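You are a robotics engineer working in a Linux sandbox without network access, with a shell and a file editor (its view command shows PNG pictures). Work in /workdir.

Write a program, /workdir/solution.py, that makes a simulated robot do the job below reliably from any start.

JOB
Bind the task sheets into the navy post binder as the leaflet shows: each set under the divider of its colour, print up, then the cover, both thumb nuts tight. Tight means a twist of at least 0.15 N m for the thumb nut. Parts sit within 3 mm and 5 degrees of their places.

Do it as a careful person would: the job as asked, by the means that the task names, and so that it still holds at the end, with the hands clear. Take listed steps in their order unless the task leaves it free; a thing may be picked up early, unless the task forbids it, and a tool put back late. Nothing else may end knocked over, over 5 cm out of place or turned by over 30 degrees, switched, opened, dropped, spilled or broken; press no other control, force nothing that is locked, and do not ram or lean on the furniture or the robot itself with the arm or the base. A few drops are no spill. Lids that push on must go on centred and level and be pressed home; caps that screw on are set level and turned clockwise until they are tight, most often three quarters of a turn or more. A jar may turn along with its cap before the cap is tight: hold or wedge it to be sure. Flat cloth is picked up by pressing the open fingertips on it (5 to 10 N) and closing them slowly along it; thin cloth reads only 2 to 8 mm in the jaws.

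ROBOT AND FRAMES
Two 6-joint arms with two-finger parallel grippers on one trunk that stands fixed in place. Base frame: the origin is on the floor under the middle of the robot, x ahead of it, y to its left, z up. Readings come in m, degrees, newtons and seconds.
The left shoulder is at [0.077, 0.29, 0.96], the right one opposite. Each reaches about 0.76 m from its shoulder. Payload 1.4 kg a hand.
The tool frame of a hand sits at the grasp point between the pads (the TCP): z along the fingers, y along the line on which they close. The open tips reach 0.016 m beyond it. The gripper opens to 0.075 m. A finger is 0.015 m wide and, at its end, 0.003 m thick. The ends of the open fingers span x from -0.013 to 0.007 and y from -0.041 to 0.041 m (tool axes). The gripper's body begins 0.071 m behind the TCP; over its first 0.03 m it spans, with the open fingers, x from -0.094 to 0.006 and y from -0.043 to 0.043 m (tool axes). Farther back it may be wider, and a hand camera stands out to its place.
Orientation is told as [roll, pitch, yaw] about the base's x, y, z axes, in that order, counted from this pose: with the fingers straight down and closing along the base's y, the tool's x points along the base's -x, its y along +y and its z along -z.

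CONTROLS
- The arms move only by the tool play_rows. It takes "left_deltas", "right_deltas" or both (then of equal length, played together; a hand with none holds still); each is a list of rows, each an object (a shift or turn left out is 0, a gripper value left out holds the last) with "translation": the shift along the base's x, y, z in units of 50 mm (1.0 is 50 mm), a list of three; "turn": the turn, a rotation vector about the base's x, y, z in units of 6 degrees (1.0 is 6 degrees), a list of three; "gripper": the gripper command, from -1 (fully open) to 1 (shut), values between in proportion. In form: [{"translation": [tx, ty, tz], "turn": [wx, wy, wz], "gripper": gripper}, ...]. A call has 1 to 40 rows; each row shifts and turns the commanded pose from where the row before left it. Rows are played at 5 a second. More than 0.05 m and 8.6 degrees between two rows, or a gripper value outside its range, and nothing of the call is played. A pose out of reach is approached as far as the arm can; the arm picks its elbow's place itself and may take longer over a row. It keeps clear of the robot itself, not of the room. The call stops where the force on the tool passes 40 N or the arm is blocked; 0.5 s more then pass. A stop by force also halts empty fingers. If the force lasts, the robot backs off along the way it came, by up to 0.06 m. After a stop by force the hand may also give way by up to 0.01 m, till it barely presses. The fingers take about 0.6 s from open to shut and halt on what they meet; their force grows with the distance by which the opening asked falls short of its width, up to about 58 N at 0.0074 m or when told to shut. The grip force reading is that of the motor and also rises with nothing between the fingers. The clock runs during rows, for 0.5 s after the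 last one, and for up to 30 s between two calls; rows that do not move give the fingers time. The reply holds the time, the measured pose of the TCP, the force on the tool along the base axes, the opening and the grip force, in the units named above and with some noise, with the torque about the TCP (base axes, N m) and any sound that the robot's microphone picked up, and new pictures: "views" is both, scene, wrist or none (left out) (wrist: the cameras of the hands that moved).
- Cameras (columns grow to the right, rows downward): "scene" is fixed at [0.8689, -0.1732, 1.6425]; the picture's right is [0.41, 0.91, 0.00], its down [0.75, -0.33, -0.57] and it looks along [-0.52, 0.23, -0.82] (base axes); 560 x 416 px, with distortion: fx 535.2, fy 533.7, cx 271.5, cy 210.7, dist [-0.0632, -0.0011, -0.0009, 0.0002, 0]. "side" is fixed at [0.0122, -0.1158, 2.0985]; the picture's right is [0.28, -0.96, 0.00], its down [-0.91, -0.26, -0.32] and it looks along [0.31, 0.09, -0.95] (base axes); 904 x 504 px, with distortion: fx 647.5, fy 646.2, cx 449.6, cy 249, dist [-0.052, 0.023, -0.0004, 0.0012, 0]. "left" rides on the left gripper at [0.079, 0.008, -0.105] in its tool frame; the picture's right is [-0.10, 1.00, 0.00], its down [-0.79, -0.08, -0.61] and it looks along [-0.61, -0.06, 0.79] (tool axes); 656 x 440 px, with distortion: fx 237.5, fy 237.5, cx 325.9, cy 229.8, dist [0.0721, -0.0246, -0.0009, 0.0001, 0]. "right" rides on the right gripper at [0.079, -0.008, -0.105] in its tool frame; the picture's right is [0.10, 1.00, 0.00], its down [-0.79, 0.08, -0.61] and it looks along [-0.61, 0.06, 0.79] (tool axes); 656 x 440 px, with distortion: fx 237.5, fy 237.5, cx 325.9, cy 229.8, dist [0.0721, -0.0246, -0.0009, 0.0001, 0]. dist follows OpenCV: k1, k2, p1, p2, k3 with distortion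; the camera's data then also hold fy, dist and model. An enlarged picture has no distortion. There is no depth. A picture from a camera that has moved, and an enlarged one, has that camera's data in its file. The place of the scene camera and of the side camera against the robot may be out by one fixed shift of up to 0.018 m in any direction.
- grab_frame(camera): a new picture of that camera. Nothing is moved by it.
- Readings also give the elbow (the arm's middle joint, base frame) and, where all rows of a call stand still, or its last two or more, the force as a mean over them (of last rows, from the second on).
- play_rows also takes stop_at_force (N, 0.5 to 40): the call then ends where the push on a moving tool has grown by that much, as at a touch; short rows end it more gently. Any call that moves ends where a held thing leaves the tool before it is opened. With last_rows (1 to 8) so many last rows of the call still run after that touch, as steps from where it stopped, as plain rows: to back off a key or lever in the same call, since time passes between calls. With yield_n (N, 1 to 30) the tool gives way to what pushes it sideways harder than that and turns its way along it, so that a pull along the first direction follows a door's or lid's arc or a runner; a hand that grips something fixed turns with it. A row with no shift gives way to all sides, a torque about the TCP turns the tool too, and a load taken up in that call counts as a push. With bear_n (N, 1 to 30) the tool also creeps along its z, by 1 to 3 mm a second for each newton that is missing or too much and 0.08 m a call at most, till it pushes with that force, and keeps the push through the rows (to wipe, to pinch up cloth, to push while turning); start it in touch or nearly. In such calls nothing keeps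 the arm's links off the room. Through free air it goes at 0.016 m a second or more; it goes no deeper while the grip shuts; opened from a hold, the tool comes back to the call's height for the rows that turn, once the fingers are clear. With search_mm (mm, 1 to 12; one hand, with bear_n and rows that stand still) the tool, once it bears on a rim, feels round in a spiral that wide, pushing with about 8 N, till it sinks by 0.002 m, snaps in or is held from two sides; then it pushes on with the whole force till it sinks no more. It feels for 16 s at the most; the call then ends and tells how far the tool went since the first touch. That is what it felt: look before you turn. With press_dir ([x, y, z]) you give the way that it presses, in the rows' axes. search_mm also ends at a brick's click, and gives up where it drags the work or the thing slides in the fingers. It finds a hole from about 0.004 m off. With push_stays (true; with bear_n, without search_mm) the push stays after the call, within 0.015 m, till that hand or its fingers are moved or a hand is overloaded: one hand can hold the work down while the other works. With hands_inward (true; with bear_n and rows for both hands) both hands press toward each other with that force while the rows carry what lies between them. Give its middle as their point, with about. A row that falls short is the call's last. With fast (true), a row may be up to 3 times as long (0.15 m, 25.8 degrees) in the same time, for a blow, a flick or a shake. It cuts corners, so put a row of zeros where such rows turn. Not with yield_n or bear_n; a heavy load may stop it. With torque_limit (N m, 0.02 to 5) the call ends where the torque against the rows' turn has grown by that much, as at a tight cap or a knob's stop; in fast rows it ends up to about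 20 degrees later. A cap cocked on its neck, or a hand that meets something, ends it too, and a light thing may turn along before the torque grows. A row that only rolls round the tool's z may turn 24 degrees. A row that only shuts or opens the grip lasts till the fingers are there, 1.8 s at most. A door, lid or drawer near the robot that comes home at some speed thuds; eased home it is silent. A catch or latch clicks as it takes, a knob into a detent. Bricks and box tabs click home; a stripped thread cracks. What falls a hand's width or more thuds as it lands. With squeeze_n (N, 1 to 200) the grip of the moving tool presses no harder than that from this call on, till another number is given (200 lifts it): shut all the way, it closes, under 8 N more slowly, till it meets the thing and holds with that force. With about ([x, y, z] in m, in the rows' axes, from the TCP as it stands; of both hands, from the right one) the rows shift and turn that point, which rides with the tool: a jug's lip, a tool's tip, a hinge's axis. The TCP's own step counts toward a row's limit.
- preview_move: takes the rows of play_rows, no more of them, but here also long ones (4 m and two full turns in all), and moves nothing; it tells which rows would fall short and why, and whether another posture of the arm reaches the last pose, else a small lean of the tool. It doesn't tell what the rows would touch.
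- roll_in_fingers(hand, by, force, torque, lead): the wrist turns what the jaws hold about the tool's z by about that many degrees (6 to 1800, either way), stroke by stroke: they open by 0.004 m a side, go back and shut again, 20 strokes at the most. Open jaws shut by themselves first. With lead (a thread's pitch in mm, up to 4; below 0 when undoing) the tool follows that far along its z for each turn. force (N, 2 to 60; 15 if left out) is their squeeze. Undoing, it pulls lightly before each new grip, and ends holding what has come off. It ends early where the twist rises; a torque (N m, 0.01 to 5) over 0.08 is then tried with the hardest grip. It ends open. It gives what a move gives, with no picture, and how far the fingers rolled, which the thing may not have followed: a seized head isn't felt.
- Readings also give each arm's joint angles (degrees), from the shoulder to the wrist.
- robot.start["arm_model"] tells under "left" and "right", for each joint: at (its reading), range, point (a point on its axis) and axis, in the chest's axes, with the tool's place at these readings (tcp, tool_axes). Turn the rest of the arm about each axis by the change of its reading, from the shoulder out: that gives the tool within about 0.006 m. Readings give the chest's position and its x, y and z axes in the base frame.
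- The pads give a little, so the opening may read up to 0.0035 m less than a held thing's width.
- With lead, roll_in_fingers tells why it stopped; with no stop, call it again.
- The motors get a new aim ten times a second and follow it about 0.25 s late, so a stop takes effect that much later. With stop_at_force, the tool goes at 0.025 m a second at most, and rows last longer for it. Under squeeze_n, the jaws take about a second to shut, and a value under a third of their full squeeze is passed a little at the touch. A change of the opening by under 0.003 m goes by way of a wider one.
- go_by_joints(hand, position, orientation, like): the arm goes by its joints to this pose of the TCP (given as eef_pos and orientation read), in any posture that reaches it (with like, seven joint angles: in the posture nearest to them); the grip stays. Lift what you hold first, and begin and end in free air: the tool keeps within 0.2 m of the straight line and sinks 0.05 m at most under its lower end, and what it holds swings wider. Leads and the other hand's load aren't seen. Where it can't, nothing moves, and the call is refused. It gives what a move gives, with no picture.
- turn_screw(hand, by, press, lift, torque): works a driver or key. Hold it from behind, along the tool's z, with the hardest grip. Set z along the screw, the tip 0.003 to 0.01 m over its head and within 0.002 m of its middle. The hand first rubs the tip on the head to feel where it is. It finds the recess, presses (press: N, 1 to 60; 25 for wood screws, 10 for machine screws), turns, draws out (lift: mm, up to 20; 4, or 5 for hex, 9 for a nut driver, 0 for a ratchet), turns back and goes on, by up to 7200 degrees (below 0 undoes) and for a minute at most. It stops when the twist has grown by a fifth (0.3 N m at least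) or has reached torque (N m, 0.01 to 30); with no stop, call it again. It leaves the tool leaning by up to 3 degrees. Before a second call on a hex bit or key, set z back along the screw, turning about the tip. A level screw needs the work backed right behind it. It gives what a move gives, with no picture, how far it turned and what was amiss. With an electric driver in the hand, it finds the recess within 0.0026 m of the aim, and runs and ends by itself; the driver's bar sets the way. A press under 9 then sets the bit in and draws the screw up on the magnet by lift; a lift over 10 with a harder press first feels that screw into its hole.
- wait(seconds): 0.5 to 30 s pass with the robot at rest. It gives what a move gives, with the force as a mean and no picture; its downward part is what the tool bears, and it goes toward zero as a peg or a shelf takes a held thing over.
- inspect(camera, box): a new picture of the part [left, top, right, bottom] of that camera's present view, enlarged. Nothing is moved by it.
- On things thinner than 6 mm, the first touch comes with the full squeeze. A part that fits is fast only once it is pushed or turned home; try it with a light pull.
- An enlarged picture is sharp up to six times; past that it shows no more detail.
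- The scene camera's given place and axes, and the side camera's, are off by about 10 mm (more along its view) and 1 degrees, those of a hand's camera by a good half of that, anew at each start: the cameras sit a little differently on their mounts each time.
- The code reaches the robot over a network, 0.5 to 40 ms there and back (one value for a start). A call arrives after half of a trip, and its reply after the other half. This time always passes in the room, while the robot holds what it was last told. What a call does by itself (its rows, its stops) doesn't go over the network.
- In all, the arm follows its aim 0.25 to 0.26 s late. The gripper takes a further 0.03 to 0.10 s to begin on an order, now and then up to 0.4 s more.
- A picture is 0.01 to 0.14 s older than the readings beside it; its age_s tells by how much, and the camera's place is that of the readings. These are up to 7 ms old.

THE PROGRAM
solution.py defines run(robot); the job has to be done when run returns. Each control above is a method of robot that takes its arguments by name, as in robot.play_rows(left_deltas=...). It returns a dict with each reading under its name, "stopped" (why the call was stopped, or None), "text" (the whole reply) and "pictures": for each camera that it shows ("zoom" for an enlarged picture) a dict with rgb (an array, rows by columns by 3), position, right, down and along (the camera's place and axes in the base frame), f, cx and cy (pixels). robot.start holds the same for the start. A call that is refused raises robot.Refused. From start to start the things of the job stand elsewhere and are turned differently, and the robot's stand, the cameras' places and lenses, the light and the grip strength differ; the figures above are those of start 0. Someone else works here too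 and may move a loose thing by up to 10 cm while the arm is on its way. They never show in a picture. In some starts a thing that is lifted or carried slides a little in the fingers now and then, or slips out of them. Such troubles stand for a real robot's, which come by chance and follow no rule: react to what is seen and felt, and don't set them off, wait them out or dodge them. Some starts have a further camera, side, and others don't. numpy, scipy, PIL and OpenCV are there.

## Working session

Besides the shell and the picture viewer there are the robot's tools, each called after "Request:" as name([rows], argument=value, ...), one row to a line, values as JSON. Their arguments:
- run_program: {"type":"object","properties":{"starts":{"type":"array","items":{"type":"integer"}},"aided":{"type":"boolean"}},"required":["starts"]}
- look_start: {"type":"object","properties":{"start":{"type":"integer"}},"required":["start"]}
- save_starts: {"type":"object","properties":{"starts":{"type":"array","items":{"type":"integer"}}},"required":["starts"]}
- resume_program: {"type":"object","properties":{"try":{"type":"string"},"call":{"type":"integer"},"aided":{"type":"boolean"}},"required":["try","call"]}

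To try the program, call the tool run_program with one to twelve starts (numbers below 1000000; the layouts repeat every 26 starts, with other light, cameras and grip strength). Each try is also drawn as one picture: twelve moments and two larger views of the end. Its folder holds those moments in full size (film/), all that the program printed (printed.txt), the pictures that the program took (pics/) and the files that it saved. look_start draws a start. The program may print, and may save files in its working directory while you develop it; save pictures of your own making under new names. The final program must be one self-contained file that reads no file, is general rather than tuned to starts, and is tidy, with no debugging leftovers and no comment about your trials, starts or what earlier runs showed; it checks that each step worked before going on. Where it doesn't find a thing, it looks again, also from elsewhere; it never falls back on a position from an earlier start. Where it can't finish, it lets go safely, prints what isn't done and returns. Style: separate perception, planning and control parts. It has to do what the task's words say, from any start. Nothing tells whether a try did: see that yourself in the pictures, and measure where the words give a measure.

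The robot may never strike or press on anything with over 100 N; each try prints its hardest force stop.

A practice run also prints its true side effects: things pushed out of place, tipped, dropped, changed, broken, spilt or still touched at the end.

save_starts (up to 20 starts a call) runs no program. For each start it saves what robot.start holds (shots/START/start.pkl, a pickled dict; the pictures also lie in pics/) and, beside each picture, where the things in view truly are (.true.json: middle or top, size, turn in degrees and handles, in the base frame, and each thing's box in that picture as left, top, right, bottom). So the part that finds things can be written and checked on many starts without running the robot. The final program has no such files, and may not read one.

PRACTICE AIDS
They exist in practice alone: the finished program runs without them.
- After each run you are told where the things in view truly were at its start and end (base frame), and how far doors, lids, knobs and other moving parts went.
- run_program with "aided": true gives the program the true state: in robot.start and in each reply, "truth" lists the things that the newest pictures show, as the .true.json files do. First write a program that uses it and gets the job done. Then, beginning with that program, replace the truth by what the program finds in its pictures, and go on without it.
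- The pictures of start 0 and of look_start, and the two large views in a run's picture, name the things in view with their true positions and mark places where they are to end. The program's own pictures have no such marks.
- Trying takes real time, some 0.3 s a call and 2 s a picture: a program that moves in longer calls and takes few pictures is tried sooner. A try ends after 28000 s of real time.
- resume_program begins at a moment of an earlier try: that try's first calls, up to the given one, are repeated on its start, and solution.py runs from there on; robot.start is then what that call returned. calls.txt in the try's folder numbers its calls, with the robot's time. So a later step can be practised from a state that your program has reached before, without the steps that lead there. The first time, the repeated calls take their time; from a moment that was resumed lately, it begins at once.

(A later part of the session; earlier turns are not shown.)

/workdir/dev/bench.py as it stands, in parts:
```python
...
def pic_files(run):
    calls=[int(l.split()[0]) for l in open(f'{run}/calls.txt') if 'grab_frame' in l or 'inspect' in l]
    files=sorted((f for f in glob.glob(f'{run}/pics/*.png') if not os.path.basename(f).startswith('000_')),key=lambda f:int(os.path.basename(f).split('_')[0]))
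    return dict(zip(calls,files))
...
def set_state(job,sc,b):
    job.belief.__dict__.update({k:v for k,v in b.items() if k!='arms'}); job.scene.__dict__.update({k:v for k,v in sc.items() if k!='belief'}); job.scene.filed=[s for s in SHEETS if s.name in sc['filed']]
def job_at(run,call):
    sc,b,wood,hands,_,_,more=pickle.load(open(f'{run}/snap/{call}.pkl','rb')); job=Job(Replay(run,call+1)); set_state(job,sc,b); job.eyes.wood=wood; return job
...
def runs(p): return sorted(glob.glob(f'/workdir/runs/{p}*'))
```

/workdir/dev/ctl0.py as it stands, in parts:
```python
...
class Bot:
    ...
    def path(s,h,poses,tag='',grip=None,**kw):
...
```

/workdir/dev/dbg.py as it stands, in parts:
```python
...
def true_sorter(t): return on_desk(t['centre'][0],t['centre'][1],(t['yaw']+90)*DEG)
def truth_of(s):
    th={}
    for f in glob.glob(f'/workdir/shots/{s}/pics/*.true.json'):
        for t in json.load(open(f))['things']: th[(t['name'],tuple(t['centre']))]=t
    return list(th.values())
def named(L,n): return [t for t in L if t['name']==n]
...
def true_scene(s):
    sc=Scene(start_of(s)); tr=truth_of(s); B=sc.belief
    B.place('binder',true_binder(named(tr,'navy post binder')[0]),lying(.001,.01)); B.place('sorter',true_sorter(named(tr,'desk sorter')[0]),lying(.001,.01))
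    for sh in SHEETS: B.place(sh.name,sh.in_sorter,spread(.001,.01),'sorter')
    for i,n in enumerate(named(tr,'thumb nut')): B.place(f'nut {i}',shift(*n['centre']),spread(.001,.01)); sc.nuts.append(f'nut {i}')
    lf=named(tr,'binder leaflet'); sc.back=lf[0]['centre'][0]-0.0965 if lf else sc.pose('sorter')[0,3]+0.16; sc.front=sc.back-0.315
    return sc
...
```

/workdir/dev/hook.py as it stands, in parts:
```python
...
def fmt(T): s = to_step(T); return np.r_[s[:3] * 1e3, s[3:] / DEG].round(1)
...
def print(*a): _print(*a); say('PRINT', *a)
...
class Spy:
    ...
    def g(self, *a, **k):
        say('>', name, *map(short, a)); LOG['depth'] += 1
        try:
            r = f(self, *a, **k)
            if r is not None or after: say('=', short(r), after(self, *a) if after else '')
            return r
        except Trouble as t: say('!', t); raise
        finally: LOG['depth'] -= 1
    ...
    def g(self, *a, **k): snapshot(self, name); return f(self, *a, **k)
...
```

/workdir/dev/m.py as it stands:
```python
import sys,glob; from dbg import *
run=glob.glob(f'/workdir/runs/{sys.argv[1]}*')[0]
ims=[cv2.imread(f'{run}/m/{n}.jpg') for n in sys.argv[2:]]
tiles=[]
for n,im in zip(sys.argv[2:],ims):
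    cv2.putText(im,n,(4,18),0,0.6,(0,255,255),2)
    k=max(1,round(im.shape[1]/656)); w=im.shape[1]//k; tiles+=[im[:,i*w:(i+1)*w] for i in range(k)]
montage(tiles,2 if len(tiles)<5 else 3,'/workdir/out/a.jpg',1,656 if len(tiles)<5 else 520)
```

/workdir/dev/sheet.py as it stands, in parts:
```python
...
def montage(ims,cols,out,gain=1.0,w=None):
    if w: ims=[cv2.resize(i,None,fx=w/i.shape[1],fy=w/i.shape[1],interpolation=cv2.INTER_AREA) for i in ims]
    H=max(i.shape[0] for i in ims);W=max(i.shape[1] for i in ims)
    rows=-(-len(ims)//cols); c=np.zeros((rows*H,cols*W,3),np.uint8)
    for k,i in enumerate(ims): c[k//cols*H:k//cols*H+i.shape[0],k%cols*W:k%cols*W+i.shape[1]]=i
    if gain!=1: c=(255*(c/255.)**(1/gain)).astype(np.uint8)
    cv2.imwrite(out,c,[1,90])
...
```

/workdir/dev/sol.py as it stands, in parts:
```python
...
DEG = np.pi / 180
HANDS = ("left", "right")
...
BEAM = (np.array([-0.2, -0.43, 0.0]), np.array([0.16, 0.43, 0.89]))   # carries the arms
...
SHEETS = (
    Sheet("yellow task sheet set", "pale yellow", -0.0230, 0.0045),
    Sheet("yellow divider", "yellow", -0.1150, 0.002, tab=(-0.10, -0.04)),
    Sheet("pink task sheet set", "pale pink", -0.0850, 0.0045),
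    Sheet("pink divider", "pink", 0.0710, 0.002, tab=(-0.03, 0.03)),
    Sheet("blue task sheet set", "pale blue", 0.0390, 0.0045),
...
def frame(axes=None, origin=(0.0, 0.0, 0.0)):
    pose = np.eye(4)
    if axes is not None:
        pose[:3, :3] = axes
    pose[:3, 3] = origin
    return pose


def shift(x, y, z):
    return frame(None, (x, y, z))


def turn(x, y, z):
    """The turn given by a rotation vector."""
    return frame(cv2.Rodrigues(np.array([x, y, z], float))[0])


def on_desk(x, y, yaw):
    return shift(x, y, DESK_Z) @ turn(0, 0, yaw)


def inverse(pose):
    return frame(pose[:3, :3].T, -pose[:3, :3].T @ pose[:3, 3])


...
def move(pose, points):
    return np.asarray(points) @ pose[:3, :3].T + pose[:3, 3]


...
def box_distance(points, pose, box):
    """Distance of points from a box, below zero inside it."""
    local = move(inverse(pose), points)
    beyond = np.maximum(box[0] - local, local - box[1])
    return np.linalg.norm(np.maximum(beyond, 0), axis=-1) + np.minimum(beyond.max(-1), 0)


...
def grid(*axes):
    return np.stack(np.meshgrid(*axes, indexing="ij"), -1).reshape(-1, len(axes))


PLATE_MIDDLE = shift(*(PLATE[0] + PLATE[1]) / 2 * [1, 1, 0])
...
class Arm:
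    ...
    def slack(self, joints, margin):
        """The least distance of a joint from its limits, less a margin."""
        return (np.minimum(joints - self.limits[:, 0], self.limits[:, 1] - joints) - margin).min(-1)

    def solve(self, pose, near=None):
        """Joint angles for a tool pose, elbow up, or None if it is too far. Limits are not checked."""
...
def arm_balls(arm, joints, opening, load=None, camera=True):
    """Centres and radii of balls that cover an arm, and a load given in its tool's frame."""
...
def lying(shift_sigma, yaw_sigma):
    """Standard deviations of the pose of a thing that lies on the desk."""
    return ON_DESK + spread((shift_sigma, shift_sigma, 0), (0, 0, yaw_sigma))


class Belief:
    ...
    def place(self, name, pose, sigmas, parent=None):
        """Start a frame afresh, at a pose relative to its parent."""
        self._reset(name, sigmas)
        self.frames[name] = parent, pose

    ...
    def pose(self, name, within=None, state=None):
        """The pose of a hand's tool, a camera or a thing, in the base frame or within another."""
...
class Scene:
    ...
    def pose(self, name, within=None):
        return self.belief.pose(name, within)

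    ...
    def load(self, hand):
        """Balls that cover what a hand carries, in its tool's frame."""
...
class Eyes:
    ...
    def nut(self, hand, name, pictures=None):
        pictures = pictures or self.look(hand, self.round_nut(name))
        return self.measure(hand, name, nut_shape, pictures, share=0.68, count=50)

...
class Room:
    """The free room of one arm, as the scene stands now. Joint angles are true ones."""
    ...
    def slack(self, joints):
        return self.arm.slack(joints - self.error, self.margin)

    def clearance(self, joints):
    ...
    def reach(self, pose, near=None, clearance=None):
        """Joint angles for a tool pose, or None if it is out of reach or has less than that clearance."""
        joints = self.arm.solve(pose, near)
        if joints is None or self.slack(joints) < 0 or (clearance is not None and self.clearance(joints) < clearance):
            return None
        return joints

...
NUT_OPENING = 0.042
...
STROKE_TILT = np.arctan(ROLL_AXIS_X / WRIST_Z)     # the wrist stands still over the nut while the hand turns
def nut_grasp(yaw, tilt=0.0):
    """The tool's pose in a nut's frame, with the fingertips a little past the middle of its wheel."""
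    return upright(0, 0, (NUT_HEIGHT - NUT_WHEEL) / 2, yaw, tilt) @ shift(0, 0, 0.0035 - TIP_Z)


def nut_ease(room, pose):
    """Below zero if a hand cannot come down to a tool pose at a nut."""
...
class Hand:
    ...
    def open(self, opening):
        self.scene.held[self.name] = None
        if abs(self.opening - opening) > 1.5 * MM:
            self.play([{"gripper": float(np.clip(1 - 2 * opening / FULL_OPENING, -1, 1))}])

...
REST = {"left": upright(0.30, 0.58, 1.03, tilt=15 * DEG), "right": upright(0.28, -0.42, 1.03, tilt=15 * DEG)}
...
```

```bash
cd /workdir; export OMP_NUM_THREADS=1 OPENBLAS_NUM_THREADS=1; cat > dev/t.py <<'E'
from bench import *
for r,call in (('020_start115',290),('020_start120',381)):
    run=runs(r)[0]; job=job_at(run,call); sc=job.scene; B=job.belief
    print(r,'front/back',sc.front,sc.back,'binder',fmt(sc.pose('binder')),'nuts',[(n,fmt(sc.pose(n))[:3]) for n in sc.nuts], sc.screwed)
    room=Room(sc,'left'); q=room.arm.solve(REST['left']); print(' rest',q/DEG,room.slack(q)/DEG, 'err',room.error/DEG)
    print(' here',room.here/DEG, B.opening)
    if '115' in r:
        name=sc.screwed[1]; room=Room(sc,'left',without=('binder','desk',name),opening=NUT_OPENING,empty=True)
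        for a in range(180,-180,-20):
            q=room.arm.solve(shift(*sc.pose(name)[:3,3])@nut_grasp(a*DEG,STROKE_TILT))
            print(a,None if q is None else (q/DEG,round(room.slack(q)/DEG,1),round(room.clearance(q),3)))
E
python3 dev/t.py; python3 dev/m.py 020_start122 92 93 95;  awk '$1>=342 && $1<=375' runs/020_start122/log.txt | cut -c1-130 | grep -v "^.*! "
```

```text
020_start115 front/back 0.3250000000000002 0.6050000000000004 binder [464.91 440.19 749.99   0.01   0.09 -85.88] nuts [('thumb nut 2', array([ 515.36, -108.64,  761.39])), ('thumb nut 1', array([504.84, 443.01, 789.23]))] {1: 'thumb nut 1'}
 rest [-49.48  20.6   67.62  81.9   78.65 -48.49] 1.972649621102409 err [ 0.93 -0.23  0.38 -0.13  1.93 -1.09]
 here [-18.5   51.88  69.76  60.37  75.44 -98.1 ] {'left': 0.0355, 'right': 0.0115}
180 (array([-17.91,  55.56,  62.42,  74.76,  94.07, 162.56]), np.float64(-49.6), np.float64(-0.035))
160 (array([-17.96,  54.84,  63.65,  72.12,  98.18, 142.81]), np.float64(-29.9), np.float64(-0.028))
140 (array([-18.01,  53.71,  65.62,  67.85, 101.31, 122.72]), np.float64(-9.8), np.float64(-0.008))
120 (array([-18.03,  52.33,  68.08,  62.41, 103.08, 102.3 ]), np.float64(10.6), np.float64(0.012))
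100 (array([-18.03,  50.92,  70.68,  56.49, 103.24,  81.76]), np.float64(27.4), np.float64(0.011))
80 (array([-18.01,  49.68,  73.08,  50.86, 101.78,  61.34]), np.float64(33.0), np.float64(0.011))
60 (array([-17.98,  48.73,  74.99,  46.26,  98.91,  41.25]), np.float64(37.6), np.float64(0.01))
40 (array([-17.92,  48.14,  76.22,  43.21,  94.99,  21.54]), np.float64(40.7), np.float64(0.01))
20 (array([-17.86,  47.92,  76.69,  42.02,  90.49,   2.09]), np.float64(41.9), np.float64(0.01))
0 (array([-17.8 ,  48.06,  76.38,  42.79,  85.94, -17.34]), np.float64(41.1), np.float64(0.009))
-20 (array([-17.74,  48.58,  75.31,  45.46,  81.86, -36.97]), np.float64(38.4), np.float64(0.009))
-40 (array([-17.7 ,  49.45,  73.54,  49.76,  78.72, -56.98]), np.float64(34.1), np.float64(0.009))
-60 (array([-17.68,  50.64,  71.23,  55.22,  76.93, -77.33]), np.float64(28.6), np.float64(0.01))
-80 (array([-17.67,  52.03,  68.63,  61.15,  76.74, -97.88]), np.float64(17.2), np.float64(0.01))
-100 (array([ -17.69,   53.43,   66.11,   66.76,   78.17, -118.34]), np.float64(-3.2), np.float64(0.012))
-120 (array([ -17.73,   54.63,   64.02,   71.33,   81.04, -138.5 ]), np.float64(-23.4), np.float64(0.013))
-140 (array([ -17.78,   55.45,   62.62,   74.35,   84.97, -158.32]), np.float64(-43.2), np.float64(-0.008))
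-160 (array([ -17.85,   55.77,   62.07,   75.53,   89.49, -177.9 ]), np.float64(-62.8), np.float64(-0.028))
020_start120 front/back 0.3250000000000002 0.6500000000000005 binder [ 507.14  460.72  750.05    0.09    0.16 -104.95] nuts [('thumb nut 1', array([546.  , 450.38, 782.78]))] {1: 'thumb nut 1'}
 rest [-49.5   20.61  67.58  81.94  78.65 -48.51] -0.20787645762538806 err [-0.7  -1.13  1.75 -2.27 -0.38  0.79]
 here [-17.4   64.7   35.3   81.55 103.2   95.74] {'left': 0.035, 'right': 0.0114}
 342  466.9     m95 right thumb nut 1: False 0.61 0.53 83 d [  7.5 -10.5   4.3  12.9  21.8  -0.1]
 342  466.9     m96 right thumb nut 1: False 0.58 0.51 83 d [ 13.4 -13.3   3.3  13.   22.7  -0.3]
 342  466.9  PRINT Trying again: the thumb nut is not seen in the hand.
 342  466.9  > back_off
 342  466.9  snap fasten
 342  466.9  > fasten 1
 342  466.9   > fetch_nut
 342  466.9    > set_down_nut right
 344  469.3     m97 right thumb nut 1: False 0.63 0.57 81 d [ 0.9 -8.2  2.5 -2.5 13.2  0.1]
 344  469.3     m98 right thumb nut 1: False 0.62 0.56 83 d [-0.2 -7.8  2.8 -2.6 13.2  0.1]
 344  469.3  PRINT Trying again: the thumb nut is not seen in the hand.
 344  469.3  > back_off
 344  469.3  snap fasten
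 344  469.3  > fasten 1
 344  469.3   > fetch_nut
 344  469.3    > set_down_nut right
 346  471.9     m99 right thumb nut 1: True 0.72 0.62 93 d [ 1.2 -4.8  2.3  1.4 11.2 -0. ]
 350  480.2    > find_nut
 350  480.2     > nut_places
 350  480.2      = <generator object Job.nut_places at 0x7f0f9b9b1df0> 
 351  486.1     > look_at left [0.384, 0.003, 0.76]
 352  490.7      = True 
 353  490.7     m100 left sorter: True 0.91 0.90 229 d [-8.3 -6.6  5.4 -1.4  1.9  1.9]
 354  490.7     found thumb nut 1 [393.8   7.1 752.5] tilt 2
 354  490.7     = ('thumb nut 1', 'left', '.') 
 354  490.7    > pick_nut left thumb nut 1 .
 357  494.9     m101 left thumb nut 1: True 0.96 0.95 194 d [-8.8 -8.1  6.1 -1.4  1.1 -0.8]
 360  496.5     m102 left thumb nut 1: True 0.97 0.96 194 d [-1.5 -0.3  0.3 -0.   0.3 -0.1]
 364  500.1     > shut 0.019 0.026
 365  501.0      = True left 21.7
 368  502.4     m103 left thumb nut 1: True 0.93 0.91 162 d [-2.8 -1.9  2.6 -0.9  0.3 -0. ]
 368  502.4     = True 
 368  502.4    = thumb nut 1 
 368  502.4   snap seat_nut
 368  502.4   > seat_nut thumb nut 1 1
 372  507.7    m104 left thumb nut 1: True 0.90 0.87 162 d [ 0.1  0.1 -0.   0.1 -0.2 -0. ]
 372  507.7    m105 left navy binder cover: True 0.90 0.90 228 d [-2.8  1.7  0.4 -0.3  0.8 -0.6]
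 372  507.7    m106 left binder: True 0.86 0.86 84 d [-0.5  1.3 -0.3  0.1  0.  -0.1]
 373  509.3    nut [-0.6 -0.4  7.6] F [-10.8, -1.8, 0.5] T [-0.05, 0.01, -0.01]
 374  510.1    nut [-0.7  0.1  5.6] F [-0.4, 0.6, 0.8] T [-0.1, 0.01, -0.04]
 375  510.8    nut [-0.  -0.3  3.4] F [-3.4, -1.5, 0.7] T [0.0, 0.0, -0.08]
```

View /workdir/out/a.jpg

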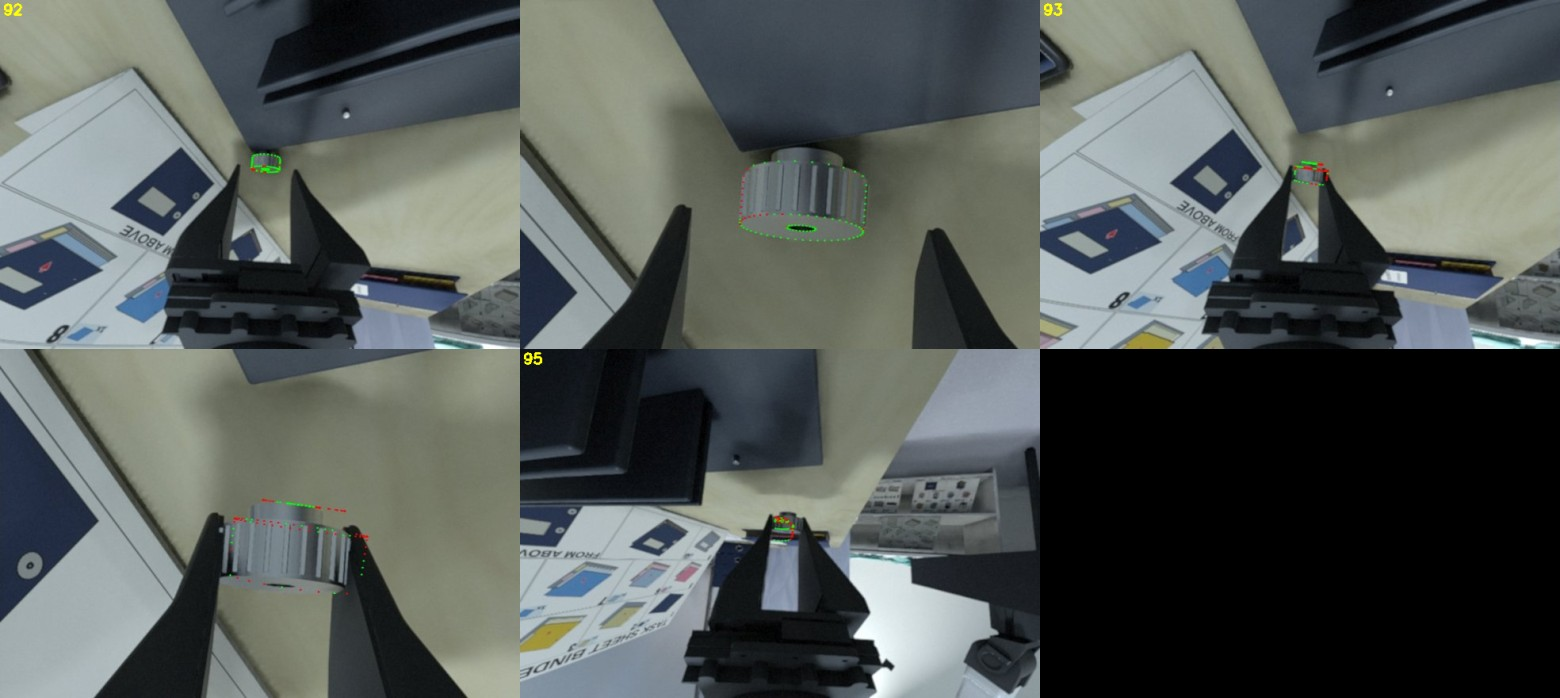

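```bash
cd /workdir; export OMP_NUM_THREADS=1 OPENBLAS_NUM_THREADS=1; cat > dev/t.py <<'E'
from bench import *
for s in range(26):
    tr=truth_of(s); lf=named(tr,'binder leaflet'); x0=lf[0]['centre'][0]-0.0965 if lf else None
    if s in (0,11): 
        for t in tr: print('   ',t['name'],t['centre'],t.get('size'),t.get('yaw'))
    so=true_sorter(named(tr,'desk sorter')[0])
    print(s,x0 and round(x0,3),'sorter',fmt(so)[[0,1,5]],[ (np.round(move(inverse(so),n['centre'])*1e3).tolist(), n.get('tilt')) for n in named(tr,'thumb nut')])
E
python3 dev/t.py; grep -n "found thumb" runs/020_start116/log.txt | head; python3 - <<'E'
import sys; sys.path.insert(0,'/workdir/dev')
from bench import *
run=runs('020_start116')[0]; f=pic_files(run)
montage([cv2.imread(f[391]),cv2.imread(f[392]),cv2.imread(sorted(glob.glob(run+'/film/*'))[-1]),cv2.imread(sorted(glob.glob(runs('020_start115')[0]+'/film/*'))[-2])],2,'/workdir/out/a.jpg',1.2,700)
E
```

```text
    navy post binder [0.425, 0.195, 0.767] [0.17, 0.22, 0.034] 83.0
    yellow task sheet set [0.42, -0.123, 0.83] [0.148, 0.21, 0.004] -86.0
    yellow divider [0.42, -0.215, 0.837] [0.162, 0.21, 0.002] 90.0
    pink task sheet set [0.42, -0.185, 0.83] [0.148, 0.21, 0.004] -85.0
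    pink divider [0.42, -0.029, 0.837] [0.162, 0.21, 0.002] 90.0
    blue task sheet set [0.42, -0.061, 0.83] [0.148, 0.21, 0.004] -89.0
    blue divider [0.42, -0.153, 0.837] [0.162, 0.21, 0.002] 90.0
    navy binder cover [0.42, -0.092, 0.841] [0.17, 0.22, 0.003] -85.0
    thumb nut [0.507, 0.045, 0.758] [0.025, 0.025, 0.014] 148.0
    thumb nut [0.454, -0.306, 0.757] [0.025, 0.025, 0.014] -38.0
    desk sorter [0.42, -0.1, 0.776] [0.27, 0.21, 0.052] -90.0
    highlighter cap [0.559, -0.361, 0.759] [0.018, 0.018, 0.046] 178.0
    binder leaflet [0.68, 0.155, 0.883] [0.42, 0.193, 0.265] -90.0
    highlighter [0.562, -0.313, 0.759] [0.018, 0.018, 0.126] 177.0
    glue stick cap [0.59, -0.14, 0.831] [0.025, 0.025, 0.03] -90.0
    marker pen cap [0.604, -0.351, 0.759] [0.018, 0.018, 0.046] 2.0
0 0.584 sorter [ 420. -100.    0.] [([87.0, 145.0, 8.0], 7), ([34.0, -206.0, 7.0], 0)]
1 0.609 sorter [470. -50.   0.] [([-101.0, 171.0, 7.0], 0), ([46.0, -186.0, 7.0], 0)]
2 0.576 sorter [413. -97.   0.] [([84.0, 102.0, 13.0], 0), ([-68.0, -171.0, 7.0], 0)]
3 0.584 sorter [ 420. -100.    0.] [([14.0, 178.0, 7.0], 0), ([-135.0, 99.0, 7.0], 0)]
4 None sorter [ 455. -168.    5.] [([-89.0, 100.0, 13.0], 0), ([-68.0, 143.0, 8.0], 8)]
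5 0.633 sorter [ 461. -230.   -7.] [([-31.0, 185.0, 7.0], 0), ([68.0, 124.0, 13.0], 0)]
6 None sorter [ 437. -104.   -1.] [([-138.0, 51.0, 7.0], 0), ([-34.0, -288.0, 7.0], 0)]
7 0.533 sorter [ 372. -106.    0.] [([86.0, 186.0, 7.0], 0), ([-145.0, 198.0, 7.0], 0)]
8 None sorter [ 470. -150.    0.] [([108.0, 150.0, 7.0], 0), ([90.0, -209.0, 7.0], 0)]
9 0.584 sorter [404. -99.  -2.] [([-111.0, 135.0, 10.0], 39), ([9.0, 117.0, 13.0], 0)]
10 0.621 sorter [473.  -2.   1.] [([-40.0, 119.0, 13.0], 4), ([47.0, 149.0, 7.0], 0)]
    navy post binder [0.446, 0.109, 0.767] [0.17, 0.22, 0.034] 82.0
    yellow task sheet set [0.459, -0.24, 0.83] [0.148, 0.21, 0.004] -77.0
    yellow divider [0.461, -0.332, 0.837] [0.162, 0.21, 0.002] 92.0
    pink task sheet set [0.461, -0.302, 0.83] [0.148, 0.21, 0.004] -77.0
    pink divider [0.456, -0.146, 0.837] [0.162, 0.21, 0.002] 92.0
    blue task sheet set [0.457, -0.178, 0.83] [0.148, 0.21, 0.004] -77.0
    blue divider [0.46, -0.27, 0.837] [0.162, 0.21, 0.002] 92.0
    navy binder cover [0.458, -0.209, 0.841] [0.17, 0.22, 0.003] -78.0
    thumb nut [0.517, -0.106, 0.763] [0.025, 0.025, 0.014] 75.0
    thumb nut [0.491, -0.038, 0.757] [0.025, 0.025, 0.014] -104.0
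    desk sorter [0.458, -0.217, 0.776] [0.27, 0.21, 0.052] -88.0
    binder leaflet [0.688, 0.06, 0.883] [0.42, 0.193, 0.265] -89.0
    highlighter cap [0.609, -0.461, 0.759] [0.018, 0.018, 0.046] 178.0
11 0.591 sorter [ 458. -217.    2.] [([63.0, 109.0, 13.0], 0), ([39.0, 178.0, 7.0], 0)]
12 0.623 sorter [464. -61.  -4.] [([-81.0, 130.0, 13.0], 0), ([108.0, 138.0, 10.0], 41)]
13 0.584 sorter [442.  15.   1.] [([-23.0, 130.0, 13.0], 0), ([-92.0, 179.0, 7.0], 0)]
14 0.573 sorter [ 417. -175.   -4.] [([-65.0, 198.0, 7.0], 0), ([32.0, 238.0, 7.0], 0)]
15 None sorter [ 470. -200.    0.] [([-23.0, -180.0, 7.0], 0), ([-49.0, 156.0, 7.0], 0)]
16 0.633 sorter [ 470. -200.    0.] [([28.0, 173.0, 7.0], 0), ([-116.0, 228.0, 7.0], 0)]
17 0.618 sorter [470. -50.   0.] [([45.0, 178.0, 7.0], 0), ([-99.0, 173.0, 7.0], 0)]
18 0.624 sorter [ 470. -150.    0.] [([94.0, 144.0, 9.0], 29), ([-52.0, -172.0, 7.0], 0)]
19 0.617 sorter [ 470. -150.    0.] [([95.0, 145.0, 8.0], 7), ([-75.0, -181.0, 7.0], 0)]
20 0.616 sorter [455. -16.  -3.] [([102.0, 113.0, 13.0], 0), ([-12.0, 193.0, 7.0], 0)]
21 None sorter [ 470. -200.    0.] [([-28.0, -214.0, 7.0], 0), ([-109.0, 144.0, 8.0], 7)]
22 0.571 sorter [ 441. -126.   -1.] [([-137.0, 46.0, 7.0], 0), ([88.0, 106.0, 13.0], 0)]
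23 0.584 sorter [408. -69.   2.] [([94.0, 168.0, 7.0], 0), ([-82.0, 142.0, 10.0], 39)]
24 0.584 sorter [447. -95.  -2.] [([-111.0, 110.0, 10.0], 39), ([56.0, -187.0, 7.0], 0)]
25 0.533 sorter [382. -24.   4.] [([-130.0, 122.0, 7.0], 0), ([-33.0, -200.0, 7.0], 0)]
273: 253  351.1     found thumb nut 1 [393.5  82.4 759.7] tilt 3
408: 392  590.4     found thumb nut 2 [586.8  81.9 756.5] tilt 42
421: 404  614.8     found thumb nut 3 [669.7 411.1 765.6] tilt 60
450: 418  638.3     found thumb nut 2 [586.4  85.2 757. ] tilt 42
486: 440  682.3     found thumb nut 2 [587.7  83.1 755.5] tilt 42
522: 462  725.7     found thumb nut 2 [587.5  83.2 755.4] tilt 42
558: 484  769.5     found thumb nut 2 [586.   82.8 754.9] tilt 42
594: 506  812.8     found thumb nut 2 [586.6  81.7 754.9] tilt 42
```

View /workdir/out/a.jpg

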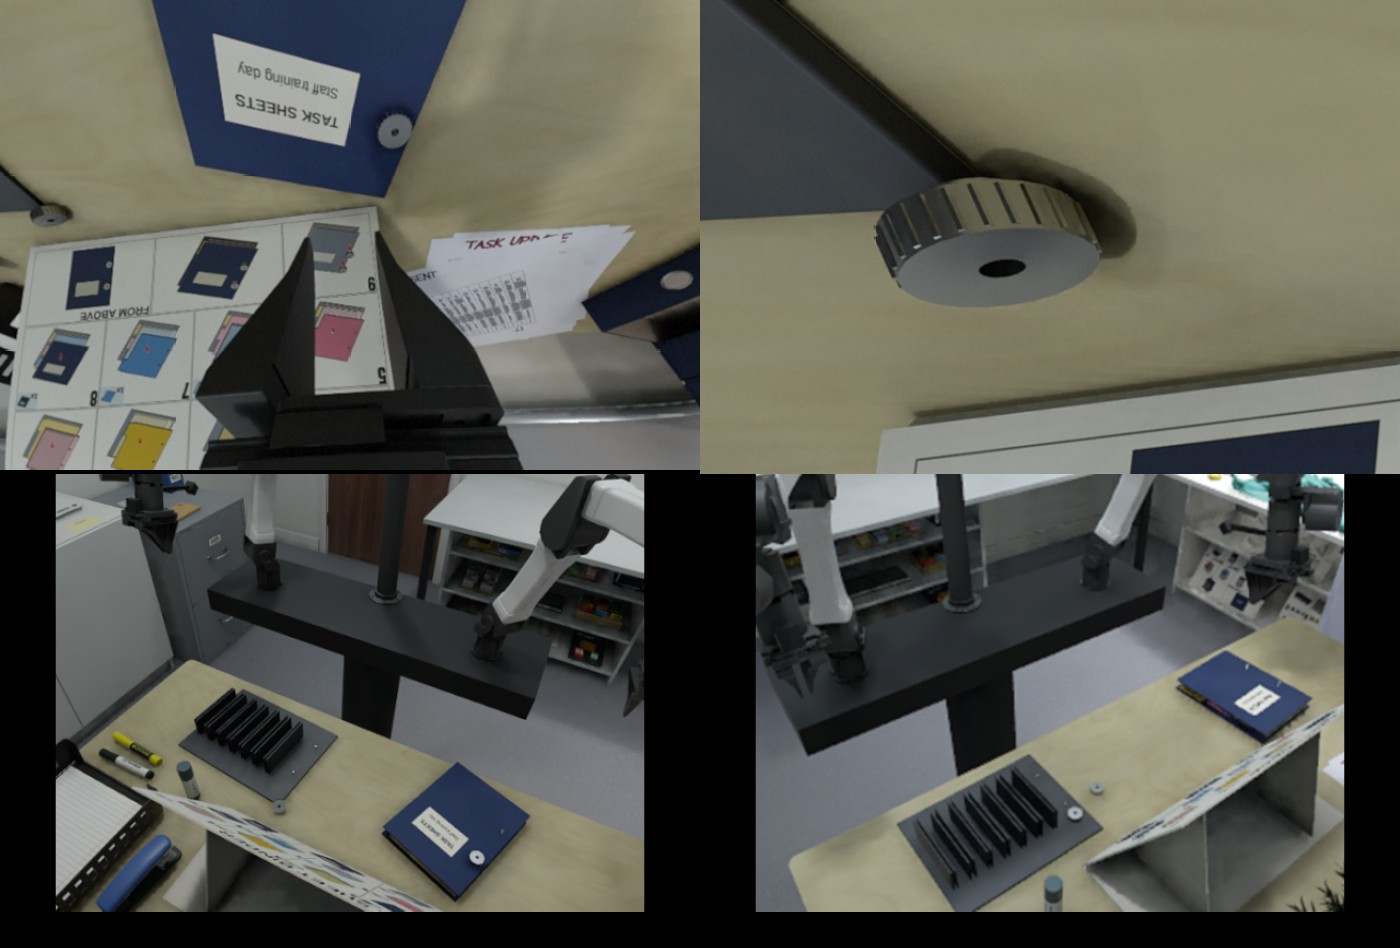

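```bash
cd /workdir; export OMP_NUM_THREADS=1 OPENBLAS_NUM_THREADS=1; cat > dev/t.py <<'E'
from bench import *
run=runs('020_start116')[0]; job=job_at(run,408); sc=job.scene; B=job.belief
print(sc.front,sc.back,[(n,fmt(sc.pose(n))) for n in sc.nuts],fmt(sc.pose('sorter')))
d=pickle.load(open(f'{run}/m/116.pkl','rb')); set_state(job,*pickle.loads(d['state']))
name='thumb nut 2'; nut=sc.pose(name); print(nut[:3,2],nut[:3,3])
for hand in HANDS:
    room=Room(sc,hand,without=[name],opening=NUT_OPENING,alone=True)
    for yaw,tilt in grid(np.arange(0,360,15)*DEG,np.array([0,15,30,45,60,-20,-40,-55,-70])*DEG):
        pose=nut@nut_grasp(yaw,tilt)
        if pose[2,2]<-0.5 and abs(pose[2,1])<0.3:
            q=room.arm.solve(shift(0,0,.006)@pose)
            if q is None or room.slack(q)<0: continue
            c,r=arm_balls(room.arm,q,room.opening); g=[(box_distance(c,p,b)-r) for p,b in room.solids]; k=np.argmin([x.min() for x in g])
            print(hand,round(yaw/DEG),round(tilt/DEG),pose[2,:3],round(room.slack(q)/DEG),round(g[k].min(),4),'solid',k,'ball',g[k].argmin(),round(nut_ease(room,pose),2))
E
python3 dev/t.py;  python3 - <<'E'
import sys; sys.path.insert(0,'/workdir/dev')
from bench import *
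ims=[]
for s in (0,5,7,11,14,16,22,25,13):
    f=glob.glob(f'/workdir/shots/{s}/pics/*side.png') or glob.glob(f'/workdir/shots/{s}/pics/*scene.png'); ims.append(cv2.imread(f[0]))
montage(ims,3,'/workdir/out/a.jpg',1.2,520)
E
```

```text
0.3200000000000002 0.6350000000000005 [('thumb nut 1', array([ 515.84,  440.91,  784.18,   -0.34,   -0.35, -108.92])), ('thumb nut 2', array([586.58,  81.4 , 755.88, -15.16,  40.75,  42.33])), ('thumb nut 3', array([670.2 , 410.1 , 765.91, -51.93,  33.92,  52.2 ]))] [468.52 -52.61 749.89  -0.2    0.16  -2.96]
[0.49 0.46 0.74] [0.59 0.08 0.76]
left 180 -70 [ 0.46 -0.02 -0.89] 10 -0.0039 solid 4 ball 20 -1.18
left 345 60 [-0.31 -0.16 -0.94] 27 -0.0137 solid 2 ball 18 -3.13
```

View /workdir/out/a.jpg

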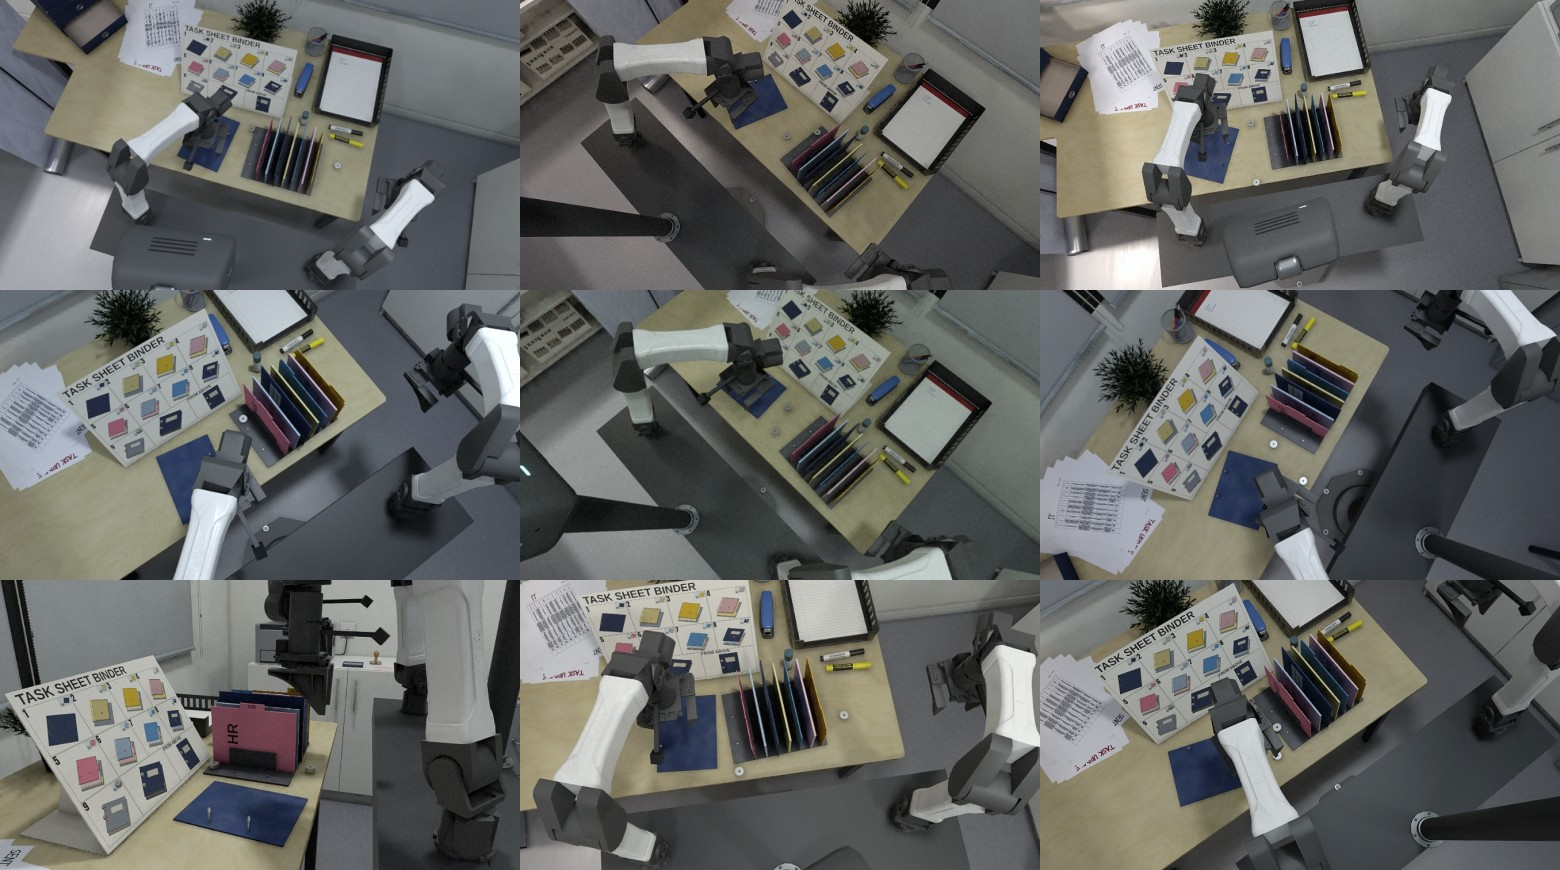

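```bash
cd /workdir; export OMP_NUM_THREADS=1 OPENBLAS_NUM_THREADS=1; cp -r dev/src dev/src_v2; cat > dev/t.py <<'E'
from bench import *
import time
def edge_grasp(sheet, side, along, tilt, rolled=False, depth=0.006):
    low, high = sheet.body
    square = frame(np.array([[0.0, 0.0, -1.0], [-1.0, 0.0, 0.0], [0.0, 1.0, 0.0]]))
    return shift(*(low+high)/2) @ turn(0,0,side*np.pi/2) @ shift((high-low)[side%2]/2 - depth, along, 0) @ square @ turn(0,-tilt,0) @ turn(0,0,np.pi*rolled)
def hooks(sc,sheet,S):
    out=[]
    desk=(on_desk(sc.front,0,0),(np.array([0,-1,-0.04]),np.array([1,2,0])))
    low,high=sheet.body
    for hand in HANDS:
      for pitch in np.array([35,45,55,62])*DEG:
        w=0.005+(0.022*np.sin(pitch)+0.008)/np.cos(pitch)
        room=Room(sc,hand,without=['desk',sheet.name],opening=w,alone=True,empty=True)
        room.solids=[s for s in room.solids if s[1] is not BEAM]+[desk,(shift(0.006,0,0.006),BEAM)]
        for side in range(4):
          half=(high-low)[1-side%2]/2
          for along in np.linspace(-half+0.015,half-0.015,5):
            if (S@edge_grasp(sheet,side,along,0))[0,3]>sc.front-0.015: continue
            for tilt,rolled in grid(np.array([-50,-25,0,25,50])*DEG,[0,1]):
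                G=edge_grasp(sheet,side,along,tilt,rolled); up=np.sign((S@G)[2,1])
                E=S@G@shift(0,0,-0.006)@turn(up*pitch,0,0)@shift(0,up*(w/2-0.005-sheet.thickness/2),0.006)
                q=room.reach(E,clearance=0.005)
                if q is None or room.reach(E@shift(0,0,-0.04),q,0.005) is None: continue
                out.append((hand,round(pitch/DEG),side,round(along*1e3),round(tilt/DEG),int(rolled)))
    return out
sheet=SHEETS[2]
for s in (7,25,13,0,10,16):
    sc=true_scene(s); sc.filed=list(SHEETS[3:]); sc.bound=2; sc.belief.place('binder',on_desk((sc.front+sc.back)/2,0.38,-105*DEG)@inverse(PLATE_MIDDLE),lying(.001,.01))
    y0=sc.pose('sorter')[1,3]+0.135
    for yaw in (-80,-110,-170):
        t=time.time()
        S=on_desk(sc.front+0.035,y0+0.11,yaw*DEG)@shift(-0.062,0,sheet.thickness/2); h=hooks(sc,sheet,S)
        import collections
        print(s,round(sc.front,3),round(y0,2),yaw,dict(collections.Counter((x[0][0],x[1]) for x in h)),h[:2],round(time.time()-t,1))
E
python3 dev/t.py; cat runs/019_start1*/log.txt runs/020_start1*/log.txt | grep -E " m[0-9]+ (left|right) .*(set|divider|cover): True" | awk '{for(i=1;i<=NF;i++) if($i=="True") print $4, int($(i+1)*20)/20}' | sort | uniq -c
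```

```text
7 0.218 0.03 -80 {} [] 1.0
7 0.218 0.03 -110 {} [] 1.4
7 0.218 0.03 -170 {} [] 1.0
25 0.218 0.11 -80 {} [] 1.6
25 0.218 0.11 -110 {} [] 1.4
25 0.218 0.11 -170 {} [] 1.3
13 0.269 0.15 -80 {('l', 62): 1} [('left', 62, 0, -90, -50, 0)] 1.8
13 0.269 0.15 -110 {} [] 1.9
13 0.269 0.15 -170 {('l', 45): 1} [('left', 45, 3, 59, 50, 0)] 1.3
0 0.269 0.04 -80 {('l', 62): 1, ('r', 62): 1} [('left', 62, 0, -90, -50, 0), ('right', 62, 0, -90, -50, 0)] 1.5
0 0.269 0.04 -110 {} [] 1.6
0 0.269 0.04 -170 {} [] 1.2
10 0.306 0.13 -80 {('l', 35): 1, ('l', 45): 1, ('l', 55): 2, ('l', 62): 4, ('r', 62): 1} [('left', 35, 2, 90, 50, 0), ('left', 45, 2, 90, 50, 0)] 1.7
10 0.306 0.13 -110 {('l', 55): 1, ('l', 62): 2, ('r', 45): 1, ('r', 62): 1} [('left', 55, 0, -45, -50, 1), ('left', 62, 0, -45, -50, 1)] 1.5
10 0.306 0.13 -170 {('l', 35): 1, ('l', 45): 1, ('l', 55): 3, ('l', 62): 9, ('r', 55): 1, ('r', 62): 4} [('left', 35, 3, 59, 25, 0), ('left', 45, 3, 59, 50, 0)] 1.2
16 0.318 -0.06 -80 {('l', 55): 1, ('l', 62): 7, ('r', 62): 4} [('left', 55, 2, 90, 50, 1), ('left', 62, 2, 45, -50, 0)] 1.3
16 0.318 -0.06 -110 {('l', 62): 7, ('r', 55): 1, ('r', 62): 5} [('left', 62, 0, -45, -25, 1), ('left', 62, 2, 90, -50, 0)] 1.1
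16 0.318 -0.06 -170 {('l', 55): 4, ('l', 62): 14, ('r', 55): 3, ('r', 62): 13} [('left', 55, 0, 0, 0, 0), ('left', 55, 0, 45, 0, 0)] 0.9
      3 left 0.6
      1 left 0.65
      2 left 0.75
      7 left 0.8
     61 left 0.85
    225 left 0.9
    488 left 0.95
    338 left 1
      1 right 0.6
      5 right 0.65
     16 right 0.7
     11 right 0.75
     12 right 0.8
     17 right 0.85
     32 right 0.9
     46 right 0.95
      3 right 1
```

```bash
cd /workdir; export OMP_NUM_THREADS=1 OPENBLAS_NUM_THREADS=1; for r in 019_start100 020_start123 020_start113; do echo $r; grep -A14 "STOP play_rows.*left the tool" runs/$r/log.txt | cut -c1-120 | grep -E "snap|m[0-9]+ |STOP"; tail -n 5 runs/$r/calls.txt; done; python3 - <<'E'
import sys; sys.path.insert(0,'/workdir/dev')
from bench import *
ims=[]
for r in ('019_start100','020_start123','020_start113'):
    f=pic_files(runs(r)[0]); ks=sorted(f)[-3:]; ims+=[cv2.imread(f[k]) for k in ks]; print([(k,f[k][-12:]) for k in ks])
montage(ims,3,'/workdir/out/a.jpg',1.2,520)
E
```

```text
019_start100
 108  156.9    STOP play_rows stopped in row 21 (right hand): the held thing left the tool; the commanded pose is now th
 108  156.9  snap bind_sheet
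 111  161.4    m37 right pink task sheet set: False 0.42 189 d [ -0.4 -48.3   7.3  -1.4   5.4   0.1]
110 161.4 s play_rows
111 161.4 s grab_frame
112 161.7 s grab_frame
113 161.8 s grab_frame
114 161.8 s grab_frame
020_start123
 147  203.9    STOP play_rows stopped in row 11 (right hand): the held thing left the tool; the commanded pose is now th
 147  203.9  snap bind_sheet
 150  208.0    m45 right pink divider: False 0.49 0.26 233 d [-0.7 -4.3 -7.8 -1.3 -0.7 -0.2]
149 208.0 s play_rows
150 208.0 s grab_frame
151 208.3 s grab_frame
152 208.3 s grab_frame
153 208.4 s grab_frame
020_start113
 278  351.4    STOP play_rows stopped in row 2 (right hand): the held thing left the tool; the commanded pose is now the
 280  353.6  snap bind_sheet
 283  362.0    m82 right blue divider: False 0.43 0.27 376 d [-0.2 -8.1 -1.1  2.6  1.2  0.2]
282 362.0 s play_rows
283 362.0 s grab_frame
284 362.3 s grab_frame
285 362.3 s grab_frame
286 362.4 s grab_frame
[(112, '33_scene.png'), (113, '134_side.png'), (114, '135_left.png')]
[(151, '76_scene.png'), (152, '177_side.png'), (153, '178_left.png')]
[(284, '16_scene.png'), (285, '317_side.png'), (286, '318_left.png')]
```

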